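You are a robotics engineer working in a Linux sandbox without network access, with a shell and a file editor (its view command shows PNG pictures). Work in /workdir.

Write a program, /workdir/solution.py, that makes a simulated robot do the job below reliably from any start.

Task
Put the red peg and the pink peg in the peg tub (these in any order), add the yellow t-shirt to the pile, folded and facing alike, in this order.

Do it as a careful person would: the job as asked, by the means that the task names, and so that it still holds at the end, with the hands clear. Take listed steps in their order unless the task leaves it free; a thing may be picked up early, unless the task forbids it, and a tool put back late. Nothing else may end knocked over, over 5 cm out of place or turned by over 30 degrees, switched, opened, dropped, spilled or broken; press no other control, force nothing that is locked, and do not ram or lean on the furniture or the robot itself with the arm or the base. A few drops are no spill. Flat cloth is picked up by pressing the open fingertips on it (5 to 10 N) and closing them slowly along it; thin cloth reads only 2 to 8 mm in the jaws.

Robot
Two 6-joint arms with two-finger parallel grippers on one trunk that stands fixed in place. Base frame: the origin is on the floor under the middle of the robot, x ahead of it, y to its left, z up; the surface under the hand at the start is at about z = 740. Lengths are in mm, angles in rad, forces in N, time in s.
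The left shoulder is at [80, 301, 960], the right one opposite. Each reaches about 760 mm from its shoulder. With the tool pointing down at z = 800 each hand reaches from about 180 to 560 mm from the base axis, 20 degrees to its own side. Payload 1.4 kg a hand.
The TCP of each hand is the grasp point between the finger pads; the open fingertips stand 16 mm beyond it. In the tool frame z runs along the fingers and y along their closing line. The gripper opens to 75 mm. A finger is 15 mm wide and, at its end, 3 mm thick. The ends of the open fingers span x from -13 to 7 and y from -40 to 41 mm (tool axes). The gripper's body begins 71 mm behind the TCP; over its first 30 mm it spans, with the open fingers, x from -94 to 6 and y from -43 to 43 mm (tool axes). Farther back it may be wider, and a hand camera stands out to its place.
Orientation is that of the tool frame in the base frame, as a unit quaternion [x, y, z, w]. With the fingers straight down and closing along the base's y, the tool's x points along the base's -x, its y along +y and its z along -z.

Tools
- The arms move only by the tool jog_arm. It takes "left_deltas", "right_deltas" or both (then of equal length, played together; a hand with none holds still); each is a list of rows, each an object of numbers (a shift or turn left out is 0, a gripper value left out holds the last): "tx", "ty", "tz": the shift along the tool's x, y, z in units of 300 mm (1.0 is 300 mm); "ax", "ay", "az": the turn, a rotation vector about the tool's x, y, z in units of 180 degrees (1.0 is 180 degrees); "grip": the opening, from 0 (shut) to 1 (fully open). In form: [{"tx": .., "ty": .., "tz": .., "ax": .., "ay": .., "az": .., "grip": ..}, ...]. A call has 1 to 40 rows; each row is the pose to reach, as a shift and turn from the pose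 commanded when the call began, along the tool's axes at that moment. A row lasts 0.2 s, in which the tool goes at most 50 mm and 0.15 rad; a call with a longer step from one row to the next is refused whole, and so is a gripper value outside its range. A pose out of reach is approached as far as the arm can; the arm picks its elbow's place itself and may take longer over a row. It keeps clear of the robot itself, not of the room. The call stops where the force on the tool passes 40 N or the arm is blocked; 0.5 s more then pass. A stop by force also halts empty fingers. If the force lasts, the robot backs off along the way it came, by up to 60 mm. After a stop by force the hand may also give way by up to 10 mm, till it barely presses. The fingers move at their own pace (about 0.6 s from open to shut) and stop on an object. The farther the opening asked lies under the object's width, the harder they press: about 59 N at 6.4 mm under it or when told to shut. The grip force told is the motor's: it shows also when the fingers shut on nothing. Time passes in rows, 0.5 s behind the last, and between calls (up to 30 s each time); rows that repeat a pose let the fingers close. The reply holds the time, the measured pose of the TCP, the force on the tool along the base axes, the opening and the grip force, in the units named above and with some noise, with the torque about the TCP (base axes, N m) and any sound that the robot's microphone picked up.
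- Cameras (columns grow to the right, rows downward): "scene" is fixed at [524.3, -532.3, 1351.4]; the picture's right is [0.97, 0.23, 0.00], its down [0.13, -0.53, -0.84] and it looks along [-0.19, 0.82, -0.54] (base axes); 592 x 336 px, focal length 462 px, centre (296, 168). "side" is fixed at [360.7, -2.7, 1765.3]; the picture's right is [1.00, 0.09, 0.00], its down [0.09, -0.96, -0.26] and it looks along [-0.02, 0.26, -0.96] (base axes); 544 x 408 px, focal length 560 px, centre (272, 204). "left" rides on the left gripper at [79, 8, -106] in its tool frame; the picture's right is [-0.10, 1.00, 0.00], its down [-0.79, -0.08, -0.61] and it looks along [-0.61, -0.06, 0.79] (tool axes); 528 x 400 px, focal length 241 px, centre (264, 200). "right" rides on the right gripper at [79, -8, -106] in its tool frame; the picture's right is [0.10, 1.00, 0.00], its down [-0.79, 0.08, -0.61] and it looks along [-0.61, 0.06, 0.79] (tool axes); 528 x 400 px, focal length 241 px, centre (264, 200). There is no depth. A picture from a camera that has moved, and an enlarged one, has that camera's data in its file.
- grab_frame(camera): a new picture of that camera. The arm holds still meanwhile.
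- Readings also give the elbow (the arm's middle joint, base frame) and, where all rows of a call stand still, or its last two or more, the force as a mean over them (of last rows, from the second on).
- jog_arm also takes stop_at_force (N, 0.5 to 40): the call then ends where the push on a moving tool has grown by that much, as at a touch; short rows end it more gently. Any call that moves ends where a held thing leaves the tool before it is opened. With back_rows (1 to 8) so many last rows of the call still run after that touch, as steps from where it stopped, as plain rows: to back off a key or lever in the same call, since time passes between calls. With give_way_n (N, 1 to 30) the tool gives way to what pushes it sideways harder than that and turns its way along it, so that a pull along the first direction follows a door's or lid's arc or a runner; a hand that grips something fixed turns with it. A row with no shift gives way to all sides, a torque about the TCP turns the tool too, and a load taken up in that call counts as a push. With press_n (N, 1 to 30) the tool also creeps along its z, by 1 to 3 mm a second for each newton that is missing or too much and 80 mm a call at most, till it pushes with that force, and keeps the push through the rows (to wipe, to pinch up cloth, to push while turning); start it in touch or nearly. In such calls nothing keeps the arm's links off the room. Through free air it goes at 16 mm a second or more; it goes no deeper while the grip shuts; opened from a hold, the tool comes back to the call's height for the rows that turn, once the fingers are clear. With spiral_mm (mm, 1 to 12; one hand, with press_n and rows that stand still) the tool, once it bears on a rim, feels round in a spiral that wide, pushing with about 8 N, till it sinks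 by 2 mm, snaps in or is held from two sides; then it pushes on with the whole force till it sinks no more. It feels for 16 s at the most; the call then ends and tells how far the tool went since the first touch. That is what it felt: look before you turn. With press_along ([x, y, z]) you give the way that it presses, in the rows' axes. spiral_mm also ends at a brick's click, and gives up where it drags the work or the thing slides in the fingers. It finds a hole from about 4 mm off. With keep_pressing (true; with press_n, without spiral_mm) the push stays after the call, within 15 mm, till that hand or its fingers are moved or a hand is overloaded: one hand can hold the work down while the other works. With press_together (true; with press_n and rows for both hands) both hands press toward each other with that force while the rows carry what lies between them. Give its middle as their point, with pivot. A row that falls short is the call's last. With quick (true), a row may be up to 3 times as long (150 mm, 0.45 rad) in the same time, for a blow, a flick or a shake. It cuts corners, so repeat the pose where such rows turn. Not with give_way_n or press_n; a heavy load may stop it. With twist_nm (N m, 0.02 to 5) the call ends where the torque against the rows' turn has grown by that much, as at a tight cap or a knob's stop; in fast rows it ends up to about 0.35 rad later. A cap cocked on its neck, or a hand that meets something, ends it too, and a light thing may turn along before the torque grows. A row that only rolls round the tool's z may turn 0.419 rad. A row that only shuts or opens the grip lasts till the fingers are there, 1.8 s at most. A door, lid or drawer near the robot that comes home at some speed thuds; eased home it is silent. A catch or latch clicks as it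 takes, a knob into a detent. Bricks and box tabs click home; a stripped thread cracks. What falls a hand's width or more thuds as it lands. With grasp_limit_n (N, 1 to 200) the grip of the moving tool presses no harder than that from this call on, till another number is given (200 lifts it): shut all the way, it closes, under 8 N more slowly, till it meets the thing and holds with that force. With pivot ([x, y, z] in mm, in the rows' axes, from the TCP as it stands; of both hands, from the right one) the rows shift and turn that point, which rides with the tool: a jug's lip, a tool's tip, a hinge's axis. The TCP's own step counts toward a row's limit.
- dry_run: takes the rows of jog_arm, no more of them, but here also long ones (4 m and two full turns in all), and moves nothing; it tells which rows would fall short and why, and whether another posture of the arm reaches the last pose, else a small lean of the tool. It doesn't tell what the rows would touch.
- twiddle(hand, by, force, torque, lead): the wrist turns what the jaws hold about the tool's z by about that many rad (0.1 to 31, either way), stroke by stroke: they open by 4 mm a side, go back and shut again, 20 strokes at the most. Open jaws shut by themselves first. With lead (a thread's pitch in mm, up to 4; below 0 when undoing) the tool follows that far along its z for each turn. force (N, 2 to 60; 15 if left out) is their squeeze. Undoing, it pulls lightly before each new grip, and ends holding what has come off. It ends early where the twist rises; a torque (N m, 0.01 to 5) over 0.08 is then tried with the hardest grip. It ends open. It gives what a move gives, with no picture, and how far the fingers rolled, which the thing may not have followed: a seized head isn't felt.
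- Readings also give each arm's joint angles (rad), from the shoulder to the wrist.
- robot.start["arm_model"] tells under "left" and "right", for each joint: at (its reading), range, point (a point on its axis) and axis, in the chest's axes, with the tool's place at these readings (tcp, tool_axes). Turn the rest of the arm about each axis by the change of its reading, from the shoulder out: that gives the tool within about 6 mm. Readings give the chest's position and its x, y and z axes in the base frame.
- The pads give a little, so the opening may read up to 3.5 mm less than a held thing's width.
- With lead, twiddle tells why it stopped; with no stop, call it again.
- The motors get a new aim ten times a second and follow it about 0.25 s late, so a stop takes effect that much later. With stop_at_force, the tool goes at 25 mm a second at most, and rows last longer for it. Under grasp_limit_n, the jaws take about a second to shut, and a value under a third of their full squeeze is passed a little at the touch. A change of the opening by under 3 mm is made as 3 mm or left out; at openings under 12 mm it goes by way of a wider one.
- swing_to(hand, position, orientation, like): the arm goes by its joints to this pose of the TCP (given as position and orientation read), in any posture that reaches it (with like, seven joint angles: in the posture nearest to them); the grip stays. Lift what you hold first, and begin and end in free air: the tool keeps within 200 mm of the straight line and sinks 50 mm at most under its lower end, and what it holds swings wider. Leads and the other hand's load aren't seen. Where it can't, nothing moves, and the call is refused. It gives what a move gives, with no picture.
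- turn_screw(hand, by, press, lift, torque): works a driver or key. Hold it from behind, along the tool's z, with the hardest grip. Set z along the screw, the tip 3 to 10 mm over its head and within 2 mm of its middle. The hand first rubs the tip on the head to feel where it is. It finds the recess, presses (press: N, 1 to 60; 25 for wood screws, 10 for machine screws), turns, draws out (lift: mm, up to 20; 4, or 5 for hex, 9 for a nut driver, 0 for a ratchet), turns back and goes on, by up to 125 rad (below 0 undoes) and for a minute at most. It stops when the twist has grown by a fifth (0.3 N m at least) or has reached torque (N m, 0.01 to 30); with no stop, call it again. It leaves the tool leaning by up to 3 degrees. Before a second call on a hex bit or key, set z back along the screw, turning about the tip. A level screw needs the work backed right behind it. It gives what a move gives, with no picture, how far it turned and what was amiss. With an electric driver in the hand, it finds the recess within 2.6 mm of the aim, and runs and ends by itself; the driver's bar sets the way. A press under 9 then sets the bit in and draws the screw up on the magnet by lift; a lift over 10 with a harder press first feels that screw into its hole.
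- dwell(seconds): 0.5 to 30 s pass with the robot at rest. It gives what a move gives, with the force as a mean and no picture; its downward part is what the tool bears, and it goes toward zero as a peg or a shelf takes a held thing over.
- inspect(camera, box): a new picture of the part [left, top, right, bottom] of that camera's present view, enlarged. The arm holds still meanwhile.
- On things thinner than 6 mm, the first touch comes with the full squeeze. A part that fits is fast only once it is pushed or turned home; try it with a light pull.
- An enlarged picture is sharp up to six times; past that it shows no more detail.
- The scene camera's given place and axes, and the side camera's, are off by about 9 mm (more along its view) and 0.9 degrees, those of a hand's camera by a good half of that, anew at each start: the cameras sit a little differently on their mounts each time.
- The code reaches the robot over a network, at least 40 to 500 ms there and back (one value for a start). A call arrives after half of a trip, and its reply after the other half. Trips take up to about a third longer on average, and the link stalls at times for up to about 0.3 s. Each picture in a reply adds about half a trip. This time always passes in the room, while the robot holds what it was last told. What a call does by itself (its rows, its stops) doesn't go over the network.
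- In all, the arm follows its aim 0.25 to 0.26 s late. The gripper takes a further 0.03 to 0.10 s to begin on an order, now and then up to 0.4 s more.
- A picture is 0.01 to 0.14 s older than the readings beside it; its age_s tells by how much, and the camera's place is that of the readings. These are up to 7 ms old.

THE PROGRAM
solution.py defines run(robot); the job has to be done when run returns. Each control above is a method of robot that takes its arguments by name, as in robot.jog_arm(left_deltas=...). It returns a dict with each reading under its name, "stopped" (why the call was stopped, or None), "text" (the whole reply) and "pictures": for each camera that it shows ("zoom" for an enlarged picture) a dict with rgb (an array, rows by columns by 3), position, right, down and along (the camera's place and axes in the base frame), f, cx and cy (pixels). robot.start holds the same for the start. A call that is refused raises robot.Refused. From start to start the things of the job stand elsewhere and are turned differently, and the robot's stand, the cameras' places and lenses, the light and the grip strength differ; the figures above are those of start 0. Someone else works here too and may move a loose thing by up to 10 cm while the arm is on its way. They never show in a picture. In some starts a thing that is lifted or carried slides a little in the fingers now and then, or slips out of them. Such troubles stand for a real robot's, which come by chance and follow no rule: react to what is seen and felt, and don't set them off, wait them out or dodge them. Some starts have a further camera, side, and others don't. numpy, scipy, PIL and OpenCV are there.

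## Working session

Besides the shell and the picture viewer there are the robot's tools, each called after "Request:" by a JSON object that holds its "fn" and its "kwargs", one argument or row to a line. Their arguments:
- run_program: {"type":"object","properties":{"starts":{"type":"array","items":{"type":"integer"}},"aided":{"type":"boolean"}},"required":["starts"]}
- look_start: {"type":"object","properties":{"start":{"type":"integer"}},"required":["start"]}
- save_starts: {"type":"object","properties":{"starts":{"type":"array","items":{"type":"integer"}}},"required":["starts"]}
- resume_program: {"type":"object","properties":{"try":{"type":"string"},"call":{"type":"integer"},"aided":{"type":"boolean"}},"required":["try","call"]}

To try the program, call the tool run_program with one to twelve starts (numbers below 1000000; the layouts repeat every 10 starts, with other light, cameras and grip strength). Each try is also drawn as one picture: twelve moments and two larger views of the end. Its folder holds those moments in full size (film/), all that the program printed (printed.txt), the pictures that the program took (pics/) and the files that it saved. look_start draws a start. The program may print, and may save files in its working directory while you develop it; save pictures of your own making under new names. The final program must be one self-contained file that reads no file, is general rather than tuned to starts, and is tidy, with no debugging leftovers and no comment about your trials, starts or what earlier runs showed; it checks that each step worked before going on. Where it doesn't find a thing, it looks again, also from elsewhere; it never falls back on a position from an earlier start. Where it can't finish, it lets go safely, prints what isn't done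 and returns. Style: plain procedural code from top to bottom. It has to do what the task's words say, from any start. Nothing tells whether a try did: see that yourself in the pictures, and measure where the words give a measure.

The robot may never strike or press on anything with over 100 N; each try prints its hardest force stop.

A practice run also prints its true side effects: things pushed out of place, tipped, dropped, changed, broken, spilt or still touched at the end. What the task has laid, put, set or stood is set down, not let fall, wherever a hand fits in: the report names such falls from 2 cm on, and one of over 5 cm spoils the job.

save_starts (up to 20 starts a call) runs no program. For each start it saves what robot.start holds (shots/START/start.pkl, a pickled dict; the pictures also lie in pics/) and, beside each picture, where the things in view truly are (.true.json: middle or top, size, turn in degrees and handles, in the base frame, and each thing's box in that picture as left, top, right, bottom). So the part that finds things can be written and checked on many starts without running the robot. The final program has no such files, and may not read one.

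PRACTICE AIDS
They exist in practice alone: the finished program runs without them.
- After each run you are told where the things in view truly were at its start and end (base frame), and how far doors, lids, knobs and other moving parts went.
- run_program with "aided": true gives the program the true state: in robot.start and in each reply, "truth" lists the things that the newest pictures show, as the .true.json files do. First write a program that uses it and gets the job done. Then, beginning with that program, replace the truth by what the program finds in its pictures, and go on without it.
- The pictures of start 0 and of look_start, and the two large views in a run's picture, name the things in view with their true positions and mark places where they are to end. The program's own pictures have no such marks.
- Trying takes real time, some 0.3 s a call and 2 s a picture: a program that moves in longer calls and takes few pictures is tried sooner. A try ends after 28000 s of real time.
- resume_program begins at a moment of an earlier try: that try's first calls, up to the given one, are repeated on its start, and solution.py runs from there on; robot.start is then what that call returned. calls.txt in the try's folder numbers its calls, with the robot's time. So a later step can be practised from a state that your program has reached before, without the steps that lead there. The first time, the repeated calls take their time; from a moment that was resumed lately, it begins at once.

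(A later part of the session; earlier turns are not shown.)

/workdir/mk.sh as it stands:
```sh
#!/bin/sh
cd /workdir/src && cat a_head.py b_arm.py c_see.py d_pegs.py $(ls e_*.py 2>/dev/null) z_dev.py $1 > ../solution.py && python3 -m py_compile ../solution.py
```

```bash
cd /workdir && cat src/e_cloth.py | head -420
```

```text
# ---------------------------------------------------------------- handling cloth

V = dict(sweep=4, push=9, lay_w=43, thick_roll=11, end_tilt=56, far_tilt=45, lay_comb=24, hem_in=6, du=6, dv=6, trail=108, top=242, seam_line=101)  #dev

# A pinch at the cloth's edge: where the outer finger stands, the way it sweeps, the tool, its opening,
# its roll, and the least width that shows all layers to be in the jaws.
Grip = namedtuple("Grip", "point way tool opening roll least")


def holds_cloth(hand, least=0.9):
    return least < now[hand + "_grip_width"] < 14


def over_grip(grip, z):
    return at(grip.point + grip.way * grip.opening / 2, z)


def press_down(grips):
    """Set the open fingertips down, the outer one on the table and the inner one on the cloth."""
    def leg(grip, height, push=0.0):
        return over_grip(grip, CLOTH + height), swing(grip.roll, heading(grip.way)) @ grip.tool, grip.opening, -UP * push

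    for _ in range(2):
        move({h: [leg(g, 45), leg(g, 18)] for h, g in grips.items()}, step=(35, 10))
        settle(grips)
        move({h: [leg(g, 1)] + [leg(g, 0, V["push"] * k / 3) for k in (1, 2, 3)] for h, g in grips.items()}, step=4)
        if all(np.linalg.norm((pose(h)[0] - over_grip(g, 0))[:2]) < 9 for h, g in grips.items()):
            break


def sweep(hand, grip):
    """The path that shuts the hand with its inner finger standing still, rolling to keep the outer one down."""
    start = over_grip(grip, np.clip(pose(hand)[0][2] - 1, TABLE - 6, TABLE + 6))
    return [(start + at(grip.way * part * grip.opening / 2, -part),
             swing(grip.roll / max(gap, 0.55), heading(grip.way)) @ grip.tool, gap * grip.opening,
             at(grip.way * V["sweep"] * share, -V["push"]))
            for part, gap, share in ((0.1, 0.9, 0.7), (0.3, 0.72, 1), (0.5, 0.54, 1), (0.7, 0.36, 1), (1, 0, 0.7), (1, 0, 0.3))]


def aim_again(hand, grip):
    """The grip moved to where the hand's camera now sees the edge, and a little wider."""
    labels = top_view(look(hand), np.r_[grip.point, heading(grip.way)], (-15, 50, -4, 4), CLOTH + 2)
    cloth = np.flatnonzero(np.mean(labels == YELLOW, axis=1) > 0.5)
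    ahead = cloth[0] - 15 - 8 if len(cloth) > 10 else 0
    say("aim again", hand, ahead)  #dev
    return grip._replace(point=grip.point + grip.way * ahead, opening=grip.opening + 5, roll=grip.roll - 1.5,
                         least=0.9 * grip.least)


def pinch(grips):
    """Pinch up the cloth with each hand's grip. Gives where each inner finger took hold."""
    move({h: [(over_grip(g, CLOTH + 85), g.tool, g.opening)] for h, g in grips.items()})
    holds = {}
    for _ in range(4):
        press_down(grips)
        holds.update({h: pose(h)[0][:2] + g.way * g.opening / 2 for h, g in grips.items()})
        shut = move({h: sweep(h, g) for h, g in grips.items()}, grasp_limit_n=200)
        grips = {h: g for h, g in grips.items() if not (shut and holds_cloth(h, g.least))}
        if not grips:
            say("holds", [now[h + "_grip_width"] for h in HANDS])  #dev
            return holds
        say("MISSED", list(grips), [now[h + "_grip_width"] for h in HANDS])  #dev
        move({h: [(arms[h]["aim"][0] + UP * 7, None, 22.0), (None, None, None), (at(g.point, CLOTH + 10), g.tool, None),
                  (over_grip(g, CLOTH + 55), None, g.opening)] for h, g in grips.items()}, step=(10, 10, 10, 25))
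        grips = {h: aim_again(h, g) for h, g in grips.items()}
    raise Failed("the yellow t-shirt could not be pinched up")


def carry(paths, step):
    """Play paths with cloth in the hands; after a stop, go on from the nearest point."""
    step = np.resize(step, len(next(iter(paths.values()))))
    for _ in range(3):
        if move(paths, step):
            return
        done = np.argmin(sum(np.linalg.norm([leg[0] - pose(h)[0] for leg in path], axis=1) for h, path in paths.items()))
        paths, step = {h: path[done:] for h, path in paths.items()}, step[done:]
    raise Failed("a hand was held up while it carried the yellow t-shirt")


def let_go(combs, onward):
    """Open the hands, brush each turned edge flat by combs[hand] mm along onward, and take them away."""
    paths = {}
    for hand, comb in combs.items():
        tip = arms[hand]["aim"][0] + at(onward * comb, 0)
        back = at(-unit(outward(hand, tip)), 0)
        paths[hand] = [(None, None, 24.0), (None, None, None)] + [
            (p, None, None) for p in (tip, tip + UP * 28 + back * 4, tip + UP * 75 + back * (70 if tip[0] > 340 else 40))]
    move(paths, step=(40, 40, 15, 20, 40))
    rest(*combs)


def over_fold(reach, bulge):
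    """The way of a held edge over its fold line, as (distance past the line, height), the cloth hanging slack."""
    part = np.linspace(-0.75, 1, 8)
    return np.c_[part * reach, (1 - np.abs(part)) * (reach + 4 * bulge * np.abs(part))]


def look_at_shirt(frame, middle, hand="left"):
    return look_from_above(hand, to_base(frame, middle), frame[2] - SIDE[hand] * 85, 1000)


def find_flat_shirt(frame, side):
    """The shirt's frame, fitted to its edges on the side that is still flat. It is searched for if it has moved."""
    for _ in range(3):
        views = [look_at_shirt(frame, (225, v)) for v in ((150, 0) if side > 0 else (-60,))]
        rest("left")
        found, share = fit_shirt(views, frame, side)
        labels = np.array([top_view(view, found, (10, 400, -140, 140), CLOTH) for view in views])
        say("flat", frame.round(1), found.round(1), share, np.mean(labels[labels != UNKNOWN] == YELLOW))  #dev
        if share > 0.7 and np.mean(labels[labels != UNKNOWN] == YELLOW) > 0.95:
            return found
        found = search_shirt(views + [look("scene")])
        frame = frame if found is None else found
    raise Failed("the yellow t-shirt does not lie flat where it can be seen")


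def yellow_outline(views, frame, z):
    """The largest patch of yellow, as points of a frame."""
    box = (-160, 560, -330, 330)
    votes = sum((labels == YELLOW) * 1.0 - (labels == BARE) for labels in (top_view(v, frame, box, z) for v in views))
    found = blobs(cv2.morphologyEx((votes > 0).astype(np.uint8), cv2.MORPH_OPEN, np.ones((5, 5), np.uint8)), 9)
    if not found:
        raise Failed("the yellow t-shirt is lost from view")
    return found[0] + [box[0], box[2]]


def border(points, axis, sign, first, last):
    """The patch's border on one side along an axis, as (place across, place along) from first to last across."""
    across = np.floor(points[:, 1 - axis]).astype(int)
    found = [(k + 0.5, sign * (sign * points[across == k, axis]).max())
             for k in range(int(first), int(last), 2) if (across == k).any()]
    if len(found) < 3:
        raise Failed("the yellow t-shirt does not lie as expected")
    return np.array(found)


def edge_at(points, axis, sign, first, last):
    return np.median(border(points, axis, sign, first, last)[:, 1])


# ---------------------------------------------------------------- folding
# The shirt lies back up, its hem toward the robot. The right sleeve is turned in, the left side is folded
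# over, and the hem is laid on the shoulders. The right side goes under as the shirt is laid on the pile.

WORK_HEM = np.array([255.0, 15.0])
LONGEST_DRAG = 110.0
FOLD_LINE = {1: 96.0, -1: -160.0}


def side_hands(side):
    """The hand for the cuff and the hand for the side seam."""
    return HANDS if side > 0 else HANDS[::-1]


def seam_place(frame):
    """How far up from the hem a hand has room to take the side seam."""
    return max(25, 286 - frame[0])


def take_side(frame, side, edges):
    """Pinch the cuff, the side seam or both, at each hand's point of the edge. Gives the holds in the frame."""
    grips = {}
    for hand, (u, v) in edges.items():
        yaw, tilt, opening = (-8, 6, 28) if hand == side_hands(side)[0] else (50, 31, 34)
        point, yaw = to_base(frame, (u, v + side * 4)), frame[2] + side * yaw
        grips[hand] = Grip(point, unit(yaw - side * 90), reaching(hand, at(point, CLOTH + 85), yaw, tilt, yaw), opening, 3.5, 1.5)
    return {h: to_frame(frame, p) for h, p in pinch(grips).items()}


def drag_by_side(frame, side, goal):
    """Take the flat side with both hands and draw the shirt to the goal frame. Gives the holds."""
    for _ in range(3):
        edges = zip(side_hands(side), (CUFF_CORNER - [3, 2], (seam_place(frame), HEM_CORNER[1])))
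        holds = take_side(frame, side, {h: (u, side * v) for h, (u, v) in edges})
        say("holds", holds)  #dev
        paths = {h: [(at(to_base(f, hold), arms[h]["aim"][0][2] + 10), None, None) for f in (frame, goal)]
                 for h, hold in holds.items()}
        if move(paths, step=(10, 14)) and all(holds_cloth(h) for h in holds):
            return holds
        let_go({h: 12 for h in holds}, unit(frame[2] + side * 90))
        frame = find_flat_shirt(frame, side)
    raise Failed("the yellow t-shirt kept slipping from the fingers")


def turn_over(frame, side, holds):
    """Carry the holds over that side's fold line and lay them down."""
    paths = {}
    for hand, (u, v) in holds.items():
        line, yaws, tilt, toward = ((abs(FOLD_LINE[side]), (-8, -14), 8, None) if hand == side_hands(side)[0]
                                    else (V["seam_line"], (46, 10), 38, 78))
        reach = max(side * v - line - 3, 10)
        places = [at(to_base(frame, (u, v - side * (reach + past))), CLOTH + max(height + 3, 14))
                  for past, height in over_fold(reach, 16)]
        paths[hand] = [(p, reaching(hand, p, frame[2] + side * yaw, tilt, toward), None)
                       for p, yaw in zip(places, np.linspace(*yaws, len(places)))]
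    carry(paths, [24] * 6 + [16, 12])
    let_go({h: 20 for h in holds}, unit(frame[2] - side * 90))


def fold_side(frame, side, holds):
    """Turn the held side in, and again whatever is then seen beyond its line. Gives the shirt's outline."""
    cuff_hand, seam_hand = side_hands(side)
    for _ in range(3):
        turn_over(frame, side, holds)
        points = yellow_outline([look_at_shirt(frame, (225, 20 if side > 0 else -110), cuff_hand)], frame, CLOTH + 4)
        say("strip" if side > 0 else "sleeve", border(points, 1, side, 10, 420)[::20, 1].round())  #dev
        rest(cuff_hand)
        sleeve, u = border(points, 1, side, 260, 400), seam_place(frame)
        edges = {cuff_hand: sleeve[np.argmax(side * sleeve[:, 1])]}
        if side > 0:
            edges[seam_hand] = (u, edge_at(points, 1, side, u - 5, u + 25))
        edges = {h: (u, v) for h, (u, v) in edges.items() if side * (v - FOLD_LINE[side]) > 28}
        if not edges:
            return points
        holds = take_side(frame, side, edges)
    raise Failed("a side of the yellow t-shirt would not stay folded in")


def fold_in_half(frame, points):
    """Lay the hem on the shoulders, a little inside their left edge. Gives the frame at the middle of the fold."""
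    way, corners = unit(frame[2]), {}
    for hand, s in SIDE.items():
        v = s * max(s * edge_at(points, 1, s, 10, 45) - 15, 58)
        corners[hand] = to_base(frame, (edge_at(points, 0, -1, v - 8, v + 8) - 6, v))
    shift = np.clip(edge_at(points, 1, 1, 300, 400) - V["hem_in"] - edge_at(points, 1, 1, 10, 45), -20, 20)
    tilt = np.interp(np.linalg.norm(corners["left"] - corners["right"]), (130, 190, 240), (30, 20, 10))
    holds = pinch({h: Grip(corners[h], way, tool(frame[2] - s * 88, tilt), 30, 4.5, 1.5) for h, s in SIDE.items()})
    holds = {h: to_frame(frame, p) for h, p in holds.items()}
    say("holds", holds, "shift", shift)  #dev

    def place(hand, u, aside, height):
        return at(to_base(frame, (u, holds[hand][1] + aside)), CLOTH + height)

    held = np.mean([u for u, v in holds.values()])
    above = max(held, 280 - frame[0])
    carry({h: [(place(h, held, 0, 20), None, None), (place(h, above, 0, 260), tool(frame[2] - s * 88, 26), None)]
           for h, s in SIDE.items()}, (10, 25))
    points = yellow_outline([look(h) for h in HANDS], frame, CLOTH + 3)
    neck = np.clip(np.percentile(points[np.abs(points[:, 1]) < 75, 0], 99.8), above + 220, above + 310)
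    fold, reach = neck - PILE_SIZE[0], COLLAR - held - PILE_SIZE[0] - 9
    paths = {h: [] for h in HANDS}
    for past, height in over_fold(reach, 16)[3:]:
        for hand, s in SIDE.items():
            tip = place(hand, fold + past, shift * past / reach, max(height + 14, 15))
            yaw = frame[2] - s * (88 - 10 * past / reach)
            paths[hand].append((tip, reaching(hand, tip, yaw, tilt + 8, yaw + s * 30 * past / reach), None))
    carry(paths, (25, 25, 25, 20, 14))
    for hand, s in SIDE.items():
        ahead = arms[hand]["aim"][0] + at(way * 20, 0)
        R = reaching(hand, ahead + UP * 30, frame[2] - s * 78, tilt + 8, frame[2] - s * 48)
        paths[hand] = [(None, None, 24.0), (None, None, None), (ahead, R, None), (ahead + UP * 35, R, None),
                       (ahead + at(unit(frame[2] + s * 140) * 70, 90), R, None)]
    move(paths, step=(40, 40, 15, 20, 40))
    rest(*HANDS)
    return np.r_[to_base(frame, (fold, 0)), frame[2]]


def fold_shirt(frame):
    """Make the three folds on the table. Gives the frame at the middle of the last one."""
    frame = find_flat_shirt(frame, -1)
    goal = np.array([WORK_HEM[0], max(WORK_HEM[1], frame[1] - LONGEST_DRAG), 0])
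    holds = drag_by_side(frame, -1, goal)
    let_go({"left": 6}, unit(goal[2] - 90))
    fold_side(goal, -1, {"right": holds["right"]})
    frame = find_flat_shirt(goal, 1)
    goal = np.r_[to_base(frame, (0, 8)), frame[2]]
    return fold_in_half(goal, fold_side(goal, 1, drag_by_side(frame, 1, goal)))


def measure_bundle(frame):
    """The shirt folded in half: the frame at its near left corner, and its length."""
    points = yellow_outline([look_at_shirt(frame, (115, 0))], frame, CLOTH + 12)
    fold = edge_at(points, 0, -1, -40, 70)
    edge = border(points, 1, 1, fold + 20, fold + 190)
    slope, offset = np.polyfit(*edge.T, 1)
    corner = np.r_[to_base(frame, (fold, offset + slope * fold)), frame[2] + np.degrees(slope)]
    length = np.percentile(points[np.abs(points[:, 1]) < 75, 0], 99.8) - fold
    say("bundle", corner.round(1), "length", length, "edge", edge[::10, 1].round(), np.ptp(points, axis=0))  #dev
    if abs(length - PILE_SIZE[0]) > 40 or np.any(np.ptp(points, axis=0) > (300, 330)):
        raise Failed("the yellow t-shirt did not fold neatly in half")
    return corner, length


# ---------------------------------------------------------------- the pile
# Both hands are needed to lay the shirt, and the right one does not reach the pile's place.
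# So the pile is drawn up beside the shirt and pushed back afterwards.

def pile_route(pile, goal):
    """Frames from the pile's to the goal's. Pushed from its side it goes where it points, so it is steered."""
    gap = goal[:2] - pile[:2]
    s, t = np.sign(gap[1]), np.linspace(0, 1, 11)[:, None]
    first, last = (s * np.linalg.norm(gap) * unit(frame[2] + 90) for frame in (pile, goal))
    places = pile[:2] + gap * t ** 2 * (3 - 2 * t) + first * t * (1 - t) ** 2 + last * t ** 2 * (t - 1)
    ways = s * (gap * 6 * t * (1 - t) + first * (1 - t) * (1 - 3 * t) + last * t * (3 * t - 2))
    return [np.r_[place, np.clip(heading(way) - 90, -28, 28)] for place, way in zip(places, ways)]


def push_pile(pile, goal):
    """Slide the pile to the goal frame, the open fingertips against the side of its lowest shirt."""
    s = np.sign(goal[1] - pile[1])

    def pusher(frame, gap, z, push=0.0):
        tip = at(to_base(frame, (0, -s * (PILE_SIZE[1] / 2 + gap))), z)
        yaw = np.clip(frame[2] - s * 90, outward("left", tip) - 122, outward("left", tip) + 112)
        return tip, (reaching("left", tip, yaw) if s < 0 else tool(yaw, -11)), None, -UP * push

    go("left", *pusher(pile, 34, 850)[:2], 75.0, clear=870)
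    move({"left": [pusher(pile, 34, TABLE + 25), pusher(pile, 34, TABLE + 3), pusher(pile, 34, TABLE, 7)]}, step=(20, 7, 3))
    low = np.clip(pose("left")[0][2], TABLE - 5, TABLE + 10) + 11
    path = [pusher(pile, 34, low)] + [pusher(frame, -1, low) for frame in pile_route(pile, goal)]
    pushed = move({"left": path}, step=[6, 7] + [13] * 10)
    tip = arms["left"]["aim"][0] + at(unit(goal[2] - s * 90) * (28 if pushed else 10), 4)
    move({"left": [(tip, None, None), (at(tip, 865), reaching("left", at(tip, 865), goal[2] - s * 85), None)]}, step=(10, 30))


def move_pile(pile, goal, within):
    """Push the pile till it is seen no more than within mm short of the goal. Gives where it then is."""
    s = np.sign(goal[1] - pile[1])
    for _ in range(3):
        if s * to_frame(pile[:3], goal)[1] <= within:
            break
        aside, ahead = to_frame(pile[:3], goal)
        turn = np.clip(goal[2] - pile[2], -abs(ahead) / 8, abs(ahead) / 8)
        push_pile(pile, np.r_[to_base(pile, (np.clip(aside, -abs(ahead) / 3, abs(ahead) / 3), ahead)), pile[2] + turn])
        pile = find_pile(goal, -85 if s < 0 else 10)
        say("moved", goal.round(1), pile.round(1))  #dev
    return pile


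def lay_on_pile(corner, length, pile):
    """Lift the shirt by its left edge, let its right side trail onto the pile, and lay it over, front up."""
    grips = {}
    for hand, u, out, yaw, tilt, roll, least in (("right", 32, 5, 47, 33, 6.5, 2.8), ("left", 178, 7, -30, 14, V["thick_roll"], 4.1)):
        point = to_base(corner, (u - V["lay_w"] * np.sin(np.radians(yaw)), out))
        grips[hand] = Grip(point, unit(corner[2] + yaw - 90), tool(corner[2] + yaw, tilt), V["lay_w"], roll, least)
    holds = {h: to_frame(corner, p) for h, p in pinch(grips).items()}
    say("holds", holds)  #dev
    T = V["end_tilt"]
    tools = {"right": ((47, 34, 47), (40, 44, 56), (26, 60, 70), (16, 72, 74), (12, 76, 74), (8, 76, 74),
                       (4, 72, 74), (0, 68, 74), (-4, T + 4, 74), (-6, T, 74)),
             "left": ((-30, 14, -30), (-30, 14, -30), (-30, 18, -30), (-30, 22, -20), (-30, 22, -15), (-28, 18, -15),
                      (-24, 10, -15), (-20, 4, -15), (-16, 0, -15), (-14, 0, -15))}
    paths = {}
    for hand, (u, v) in holds.items():
        route = [(-60, 190 + v), (30, V["top"] - 5 + v), (V["trail"] - 6, V["top"] + v), (V["trail"], 198 + v)]
        route += [(PILE_SIZE[1] / 2 - past, max(height + 18, 16)) for past, height in over_fold(PILE_SIZE[1] + v, 24)[4:]]
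        places = [at(to_base(corner, (u, v)), CLOTH + 30), at(to_base(corner, (u, v + 15)), PILE_TOP + 60)]
        places += [at(to_base(pile, (u - length / 2 + V["du"], across + V["dv"])), PILE_TOP + height) for across, height in route]
        paths[hand] = [(p, reaching(hand, p, pile[2] + yaw, tilt, toward), None) for p, (yaw, tilt, toward) in zip(places, tools[hand])]
    carry({h: path[:6] for h, path in paths.items()}, (10, 20, 22, 22, 20, 15))
    carry({h: path[6:] for h, path in paths.items()}, (18, 20, 18, 12))
    onward = at(unit(pile[2] - 90), 0)
    for hand in ("right", "left"):
        tip = arms[hand]["aim"][0]
        if hand == "left":
            move({hand: [(tip, tool(pile[2] + 4, V["far_tilt"], pile[2] + 74), None)]})
        tip = tip + onward * V["lay_comb"]
        move({hand: [(None, None, 22.0), (None, None, None), (tip, None, None), (tip + onward * 25 + UP * 8, None, None),
                     (at(tip + onward * 110, 870), tool(0, 25, 60), None)]}, step=(40, 40, 10, 14, 40))
        rest(hand)


def lies_neatly(pile):
    """Whether the shirt's edges lie within 25 mm of the pile's."""
    points = yellow_outline([look_from_above("left", pile, pile[2] - 85, 1020)], pile[:3], PILE_TOP + 12)
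    edges = np.percentile(points, (0.3, 99.7), axis=0) - np.outer((-0.5, 0.5), PILE_SIZE)
    say("placed", edges.T.round().ravel())  #dev
    return np.abs(edges).max() < 25


def add_to_pile(frame, home):
    """Lay the folded shirt on the pile. Gives what is amiss afterwards."""
    corner, length = measure_bundle(frame)
    home = find_pile(home)
    say("home", home.round())  #dev
    pile = move_pile(home, np.r_[to_base(corner, (length / 2 - 12, PILE_SIZE[1] / 2 + 38)), corner[2]], 25)
    say("pile", pile.round(1))  #dev
    amiss = []
    try:
        corner, length = measure_bundle(frame)
        rest("left")
        lay_on_pile(corner, length, pile)
        if not lies_neatly(pile):
            amiss.append("the yellow t-shirt does not lie neatly on the pile")
    except Failed as reason:
        amiss.append(f"the yellow t-shirt is not on the pile: {reason}")
        let_go_safely()
    sideview(pile)  #dev
    pile = move_pile(pile, home, 20)
    say("final")  #dev
    if np.linalg.norm(pile[:2] - home[:2]) > 50:
        amiss.append("the pile is not back in its place")
    return amiss


# ---------------------------------------------------------------- the job

def let_go_safely():
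    """Set down whatever the hands still hold, and take them away."""
    holding = [h for h in HANDS if arms[h]["opening"] == 0]
    if holding:
        move({h: [(at(arms[h]["aim"][0], TABLE + 10), None, None)] for h in holding}, step=8, stop_at_force=12)
        move({h: [(None, None, 35.0), (None, None, None)] for h in holding}, grasp_limit_n=200)
    rest(*HANDS)


def run(the_robot):
    global robot
    robot = the_robot
    set_up_arms()
    undone = ["the pegs are not both in the tub", "the yellow t-shirt is not on the pile"]
    try:
        frame = find_shirt_and_calibrate()
        pile = find_pile(np.array(SEARCH_PLACES[2], float))
        put_pegs_in_tub(pile)
        undone.pop(0)
        undone = add_to_pile(fold_shirt(frame), pile)
    except (Failed, robot.Refused) as reason:
        print("Stopped:", reason)
```

```bash
cd /workdir && cat src/e_cloth.py | tail -n +421; cat src/z_dev.py src/x8.py
```

```text
    try:
        let_go_safely()
    except (Failed, robot.Refused) as reason:
        undone.append(f"the hands are not clear: {reason}")
    print("Not done: " + "; ".join(undone) if undone else "Done.")

import time, pickle, traceback
T0=time.time(); LOG=open('log.txt','w',buffering=1); NP=[0]; TRUTH={}
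np.set_printoptions(suppress=True,linewidth=200)
import builtins
def say(*a): builtins.print(*a,file=LOG)
print=say
def trace(paths):
    import sys
    s=f"  {sys._getframe(2).f_code.co_name}:{sys._getframe(2).f_lineno} t={now['time']} r={time.time()-T0:.0f}"
    for h in paths:
        p=pose(h)[0]; s+=f" |{h[0]} {p.round().astype(int)} e{(p-arms[h]['aim'][0]).round().astype(int)} F{np.round(now[h+'_force']).astype(int)} w{now[h+'_grip_width']}"
    say(s,now['stopped'] or '')
    for l in now['text'].split('\n'):
        if l and not l.startswith(('time','left_','right_','chest','left joints','right joints','truth','stops so far','stopped')): say('    >',l[:300])
def seen(reply):
    for t in reply.get('truth',[]): TRUTH[t['name']]=t
_as_view=as_view
def as_view(camera,picture):
    v=_as_view(camera,picture); NP[0]+=1
    c,R=camera_pose(v); pickle.dump(dict(v,place=c,axes=R,link=None,raw={k:v[k] for k in('place','axes','link')},truth=dict(TRUTH)),open(f'view{NP[0]:03d}_{camera}.pkl','wb')); say(f'  view{NP[0]:03d}_{camera}')
    return v
def shirt_truth():
    t=TRUTH.get('yellow t-shirt')
    if t: say('   truth',np.array(t['own_corners']).astype(int).tolist(),t['neck'],t['top_z'])
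job=run
def sideview(near):
    rest('left'); go('right',at(to_base(near,(0,-215)),860),tool(near[2]+80,35)); look('right'); say('sideview'); rest('right')
def run(the_robot):
    global robot
    robot=the_robot; seen(robot.start)
    try: main()
    except Exception: say(traceback.format_exc())
def devlook(*cams):
    for c in cams:
        if c in robot.start['pictures']: seen(robot.grab_frame(camera=c))
    shirt_truth()
def start_number():
    import os,re
    m=re.search(r'start(\d+)',os.getcwd()); say('cwd',os.getcwd())
    return int(m.group(1)) if m else int(sum(robot.start['left_position'])*10)
def main():
    n=start_number()
    V.update([dict()][n//10%1]); say(n)
    job(robot); devlook('scene'); say(TRUTH.get('yellow t-shirt'))
```

```bash
cd /workdir && ./mk.sh x8.py && python3 -m pyflakes solution.py 2>&1 | head; cat mock.py | head -80; cat rr.py sv.py
```

```text
python3.13: No module named pyflakes
import pickle,sys,os,numpy as np,cv2,time
os.makedirs('/tmp/w',exist_ok=True); os.chdir('/tmp/w'); sys.path.insert(0,'/workdir')
import solution as S
from scipy.spatial.transform import Rotation as Rot
POSES=[]
class Mock:
    def __init__(s,i):
        s.start=pickle.load(open(f'/workdir/shots/{i}/start.pkl','rb')); s.t=0; s.shapes=[]; s.minx=999; s.held=3
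    def init(s):
        s.q={h:S.joints(h) for h in S.HANDS}; s.c={h:S.chain(h,s.q[h])[:2] for h in S.HANDS}; s.g={h:75 for h in S.HANDS}
    def reply(s):
        r=dict(time=round(s.t,1),stopped=None,text='')
        for h in S.HANDS:
            q=np.zeros(7); q[S.arms[h]['used']]=S.arms[h]['q'] if 0 else s.q[h]; p,R=S.chain(h,s.q[h])[:2]
            r.update({h+'_joint angles':q,h+'_position':p,h+'_orientation':Rot.from_matrix(R).as_quat(),h+'_force':[0,0,0],h+'_grip_width':max(s.g[h],s.held)})
        return r
    def jog_arm(s,**k):
        n=0; got={}
        for h in S.HANDS:
            rows=k.get(h+'_deltas')
            if not rows: continue
            assert len(rows)<=40; n=len(rows); p0,R0=s.c[h]; lp,lR=p0,R0
            for r in rows:
                p=p0+R0@np.array([r['tx'],r['ty'],r['tz']])*300; R=R0@S.rotation(np.array([r['ax'],r['ay'],r['az']])*np.pi)
                assert np.linalg.norm(p-lp)<=50 and np.linalg.norm(S.rotation_vector(R@lR.T))<=.15; assert 0<=r['grip']<=1
                lp,lR=p,R; s.g[h]=r['grip']*75
                got.setdefault(h,[]).append((p,R,r['grip']))
                cam=p+R@S.CAMERA
                if cam[2]<900 and cam[0]<186: S.say('   !! camera',h,cam.round(),p.round())
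            s.c[h]=(p,R); s.last[h]=True
        f=sys._getframe(2); POSES.append((f'{f.f_code.co_name}:{f.f_lineno}',[{h:got[h][i] if h in got else (*s.c[h],s.g[h]/75) for h in S.HANDS} for i in range(n)]))
        s.t+=n*.2+.5; return s.reply()
    def dwell(s,seconds): s.t+=seconds; return s.reply()
    def dry_run(s,**k): return dict(text='ok')
    def grab_frame(s,camera):
        p=s.start['pictures'][camera]
        if camera not in S.HANDS: return dict(pictures={camera:p})
        R0=S.from_quaternion(s.start[camera+'_orientation']); t,R=S.chain(camera,s.q[camera])[:2]; T=R@R0.T
        o=dict(p,position=t+T@(np.array(p['position'])-s.start[camera+'_position']),**{k:T@p[k] for k in('right','down','along')})
        v=dict(link=None,place=o['position'],axes=np.array([o['right'],o['down'],o['along']]).T,f=p['f'],centre=np.array([p['cx'],p['cy']]))
        im=np.full(p['rgb'].shape,160,'u1')
        for poly,z,col in s.shapes: cv2.fillPoly(im,[np.clip(S.project(v,np.c_[poly,np.full(len(poly),z)]),-5000,5000).round().astype('i4')],col)
        o['rgb']=im; return dict(pictures={camera:o})
def setup(i):
    m=S.robot=Mock(i); S.whites.clear(); S.now.clear(); S.set_up_arms(); m.init(); m.last={}
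    S.SAG=S.SAG*0; S.whites.update(left=np.ones(3),right=np.ones(3))
    for h in S.HANDS: S.restart_from_reading(h)
    tr=S.trace
    def trace(paths):
        for h in paths: m.q[h]=S.arms[h]['q']
        S.now.update(m.reply())
        s=f"  {sys._getframe(2).f_code.co_name}:{sys._getframe(2).f_lineno} t={S.now['time']}"
        for h in paths: p,R=S.pose(h); s+=f" |{h[0]} {p.round().astype(int)} tilt {np.degrees(np.arccos(-R[2,2])):.0f} q3 {m.q[h][2]:.2f}"
        S.say(s)
    S.trace=trace
    return m
Y=(220,190,40)
def box(a,b,c,d): return np.array([(a,c),(b,c),(b,d),(a,d)],float)
if __name__=='__main__':
  S.say=lambda *a: print(*a); S.devlook=lambda *a:None; out={}
  for x0,yc,pile in ((259,150,(397,542,14)),(200,150,(351,541,0)),(209,100,(378,548,-11)),(245,50,(391,433,8))):
    m=setup(0); S.rest(*S.HANDS); frame=np.array([x0,yc,0.]); goal=np.array([255,max(20,frame[1]-122),0]); POSES.clear(); pile=np.array(pile+(220,185),float)
    try:
        S.fold_right_sleeve(frame,goal); goal=S.fold_left_side(goal)
        m.shapes=[(S.to_base(goal,box(0,449,-166,92)),746,Y)]
        points=S.yellow_outline([S.look_at_shirt(goal,(225,-20))],goal,746); S.rest('left')
        m.shapes=[(S.to_base(goal,box(150,270,-166,92)),746,Y)]
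        f=S.fold_in_half(goal,points); S.rest(*S.HANDS)
        m.shapes=[(S.to_base(f,box(0,232,-166,92)),754,Y)]
        corner,length=S.measure_bundle(S.look_at_shirt(f,(115,0)),f)
        work=np.r_[S.to_base(corner,(114,S.V['gap']+95)),corner[2]]
        S.push_pile(pile,work); S.look_from_above('left',work,work[2]-85,1010); S.look_at_shirt(f,(115,0)); S.rest('left')
        S.lay_on_pile(corner,length,work); S.rest('left'); S.look_from_above('left',work,work[2]-85,1020); S.rest('left'); S.go('right',S.at(S.to_base(work,(0,-235)),860),S.tool(work[2]+80,35)); S.rest('right'); S.push_pile(work,pile); S.rest('left')
    except S.Failed:
        import traceback; traceback.print_exc(file=sys.stdout)
    out[(x0,yc)]=list(POSES)
  pickle.dump(out,open('/workdir/poses.pkl','wb'))
import sys,glob,pickle,cv2,numpy as np,re
from mont import mont
# rr.py cols mm_per_px x0,x1,y0,y1,z run marker...   (marker: text of a log line; takes the view just before it; '$' = last view)
def rect(v,box,res):
    x0,x1,y0,y1,z=box; X,Y=np.meshgrid(np.arange(x1,x0,-res),np.arange(y1,y0,-res),indexing='ij')
    d=(np.dstack([X,Y,X*0+z])-v['place'])@v['axes']; p=d[...,:2]/np.maximum(d[...,2:],1e-3)*v['f']+v['centre']-.5
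    im=cv2.remap(v['rgb'],np.clip(p,-9,9000).astype('f4'),None,cv2.INTER_CUBIC)
    g=200/max(1,np.percentile(im.max(2),90)); im=np.clip(im*g,0,255).astype('u1')
    for x in range(int(x0//50+1)*50,int(x1),50):
        for y in range(int(y0//50+1)*50,int(y1),50): cv2.circle(im,(int((y1-y)/res),int((x1-x)/res)),1,(0,0,255) if y else (255,0,0),-1)
    return im
def views(d,marker):
    last=None; out=[]
    for l in open(d+'/log.txt'):
        m=re.match(r'\s+(view\d+_(left|right))',l)
        if m: last=m.group(1)
        elif last and l.startswith(marker): out.append(last)
    return [last] if marker=='$' else out
if __name__=='__main__':
    cols=int(sys.argv[1]); res=float(sys.argv[2]); box=eval(sys.argv[3]); ims=[]
    for m in sys.argv[5:]:
        for d in sorted(sum((glob.glob(f'runs/{r}*') for r in sys.argv[4].split(',')),[])):
            for n in views(d,m):
                v=pickle.load(open(f'{d}/{n}.pkl','rb')); b=box
                if box[0]<0:
                    p=[float(a) for a in re.search(r'^pile \[(.*)\]',open(d+'/log.txt').read(),re.M).group(1).split()]; b=(p[0]+box[0],p[0]+box[1],p[1]+box[2],p[1]+box[3],box[4])
                im=rect(v,b,res)
                if box[0]<0:
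                    c,s=np.cos(np.radians(p[2])),np.sin(np.radians(p[2])); q=np.array([(-114,-94),(114,-94),(114,94),(-114,94)])@[[c,s],[-s,c]]+p[:2]
                    cv2.polylines(im,[np.c_[(b[3]-q[:,1])/res,(b[1]-q[:,0])/res].astype('i4')],True,(255,0,255),1)
                cv2.putText(im,d[5:].replace('_start',' s')+' '+n[4:7],(4,14),0,.5,(255,255,255)); ims.append(im)
    mont(ims,cols,'v/p.png'); print(len(ims))
import glob,pickle,cv2,sys,numpy as np
from rr import views
from mont import mont
ims=[]
for d in sorted(glob.glob(f'/workdir/runs/{sys.argv[1]}_start*')):
    for n in views(d,sys.argv[2])[-1:]:
        v=pickle.load(open(f'{d}/{n}.pkl','rb')); im=v['rgb'][::-1,::-1][110:400,40:490].copy(); im=np.clip(im*(200/np.percentile(im.max(2),90)),0,255).astype('u1')
        cv2.putText(im,d[-7:],(4,14),0,.5,(255,255,255)); ims.append(im)
mont(ims,4,'/workdir/v/p.png')
```

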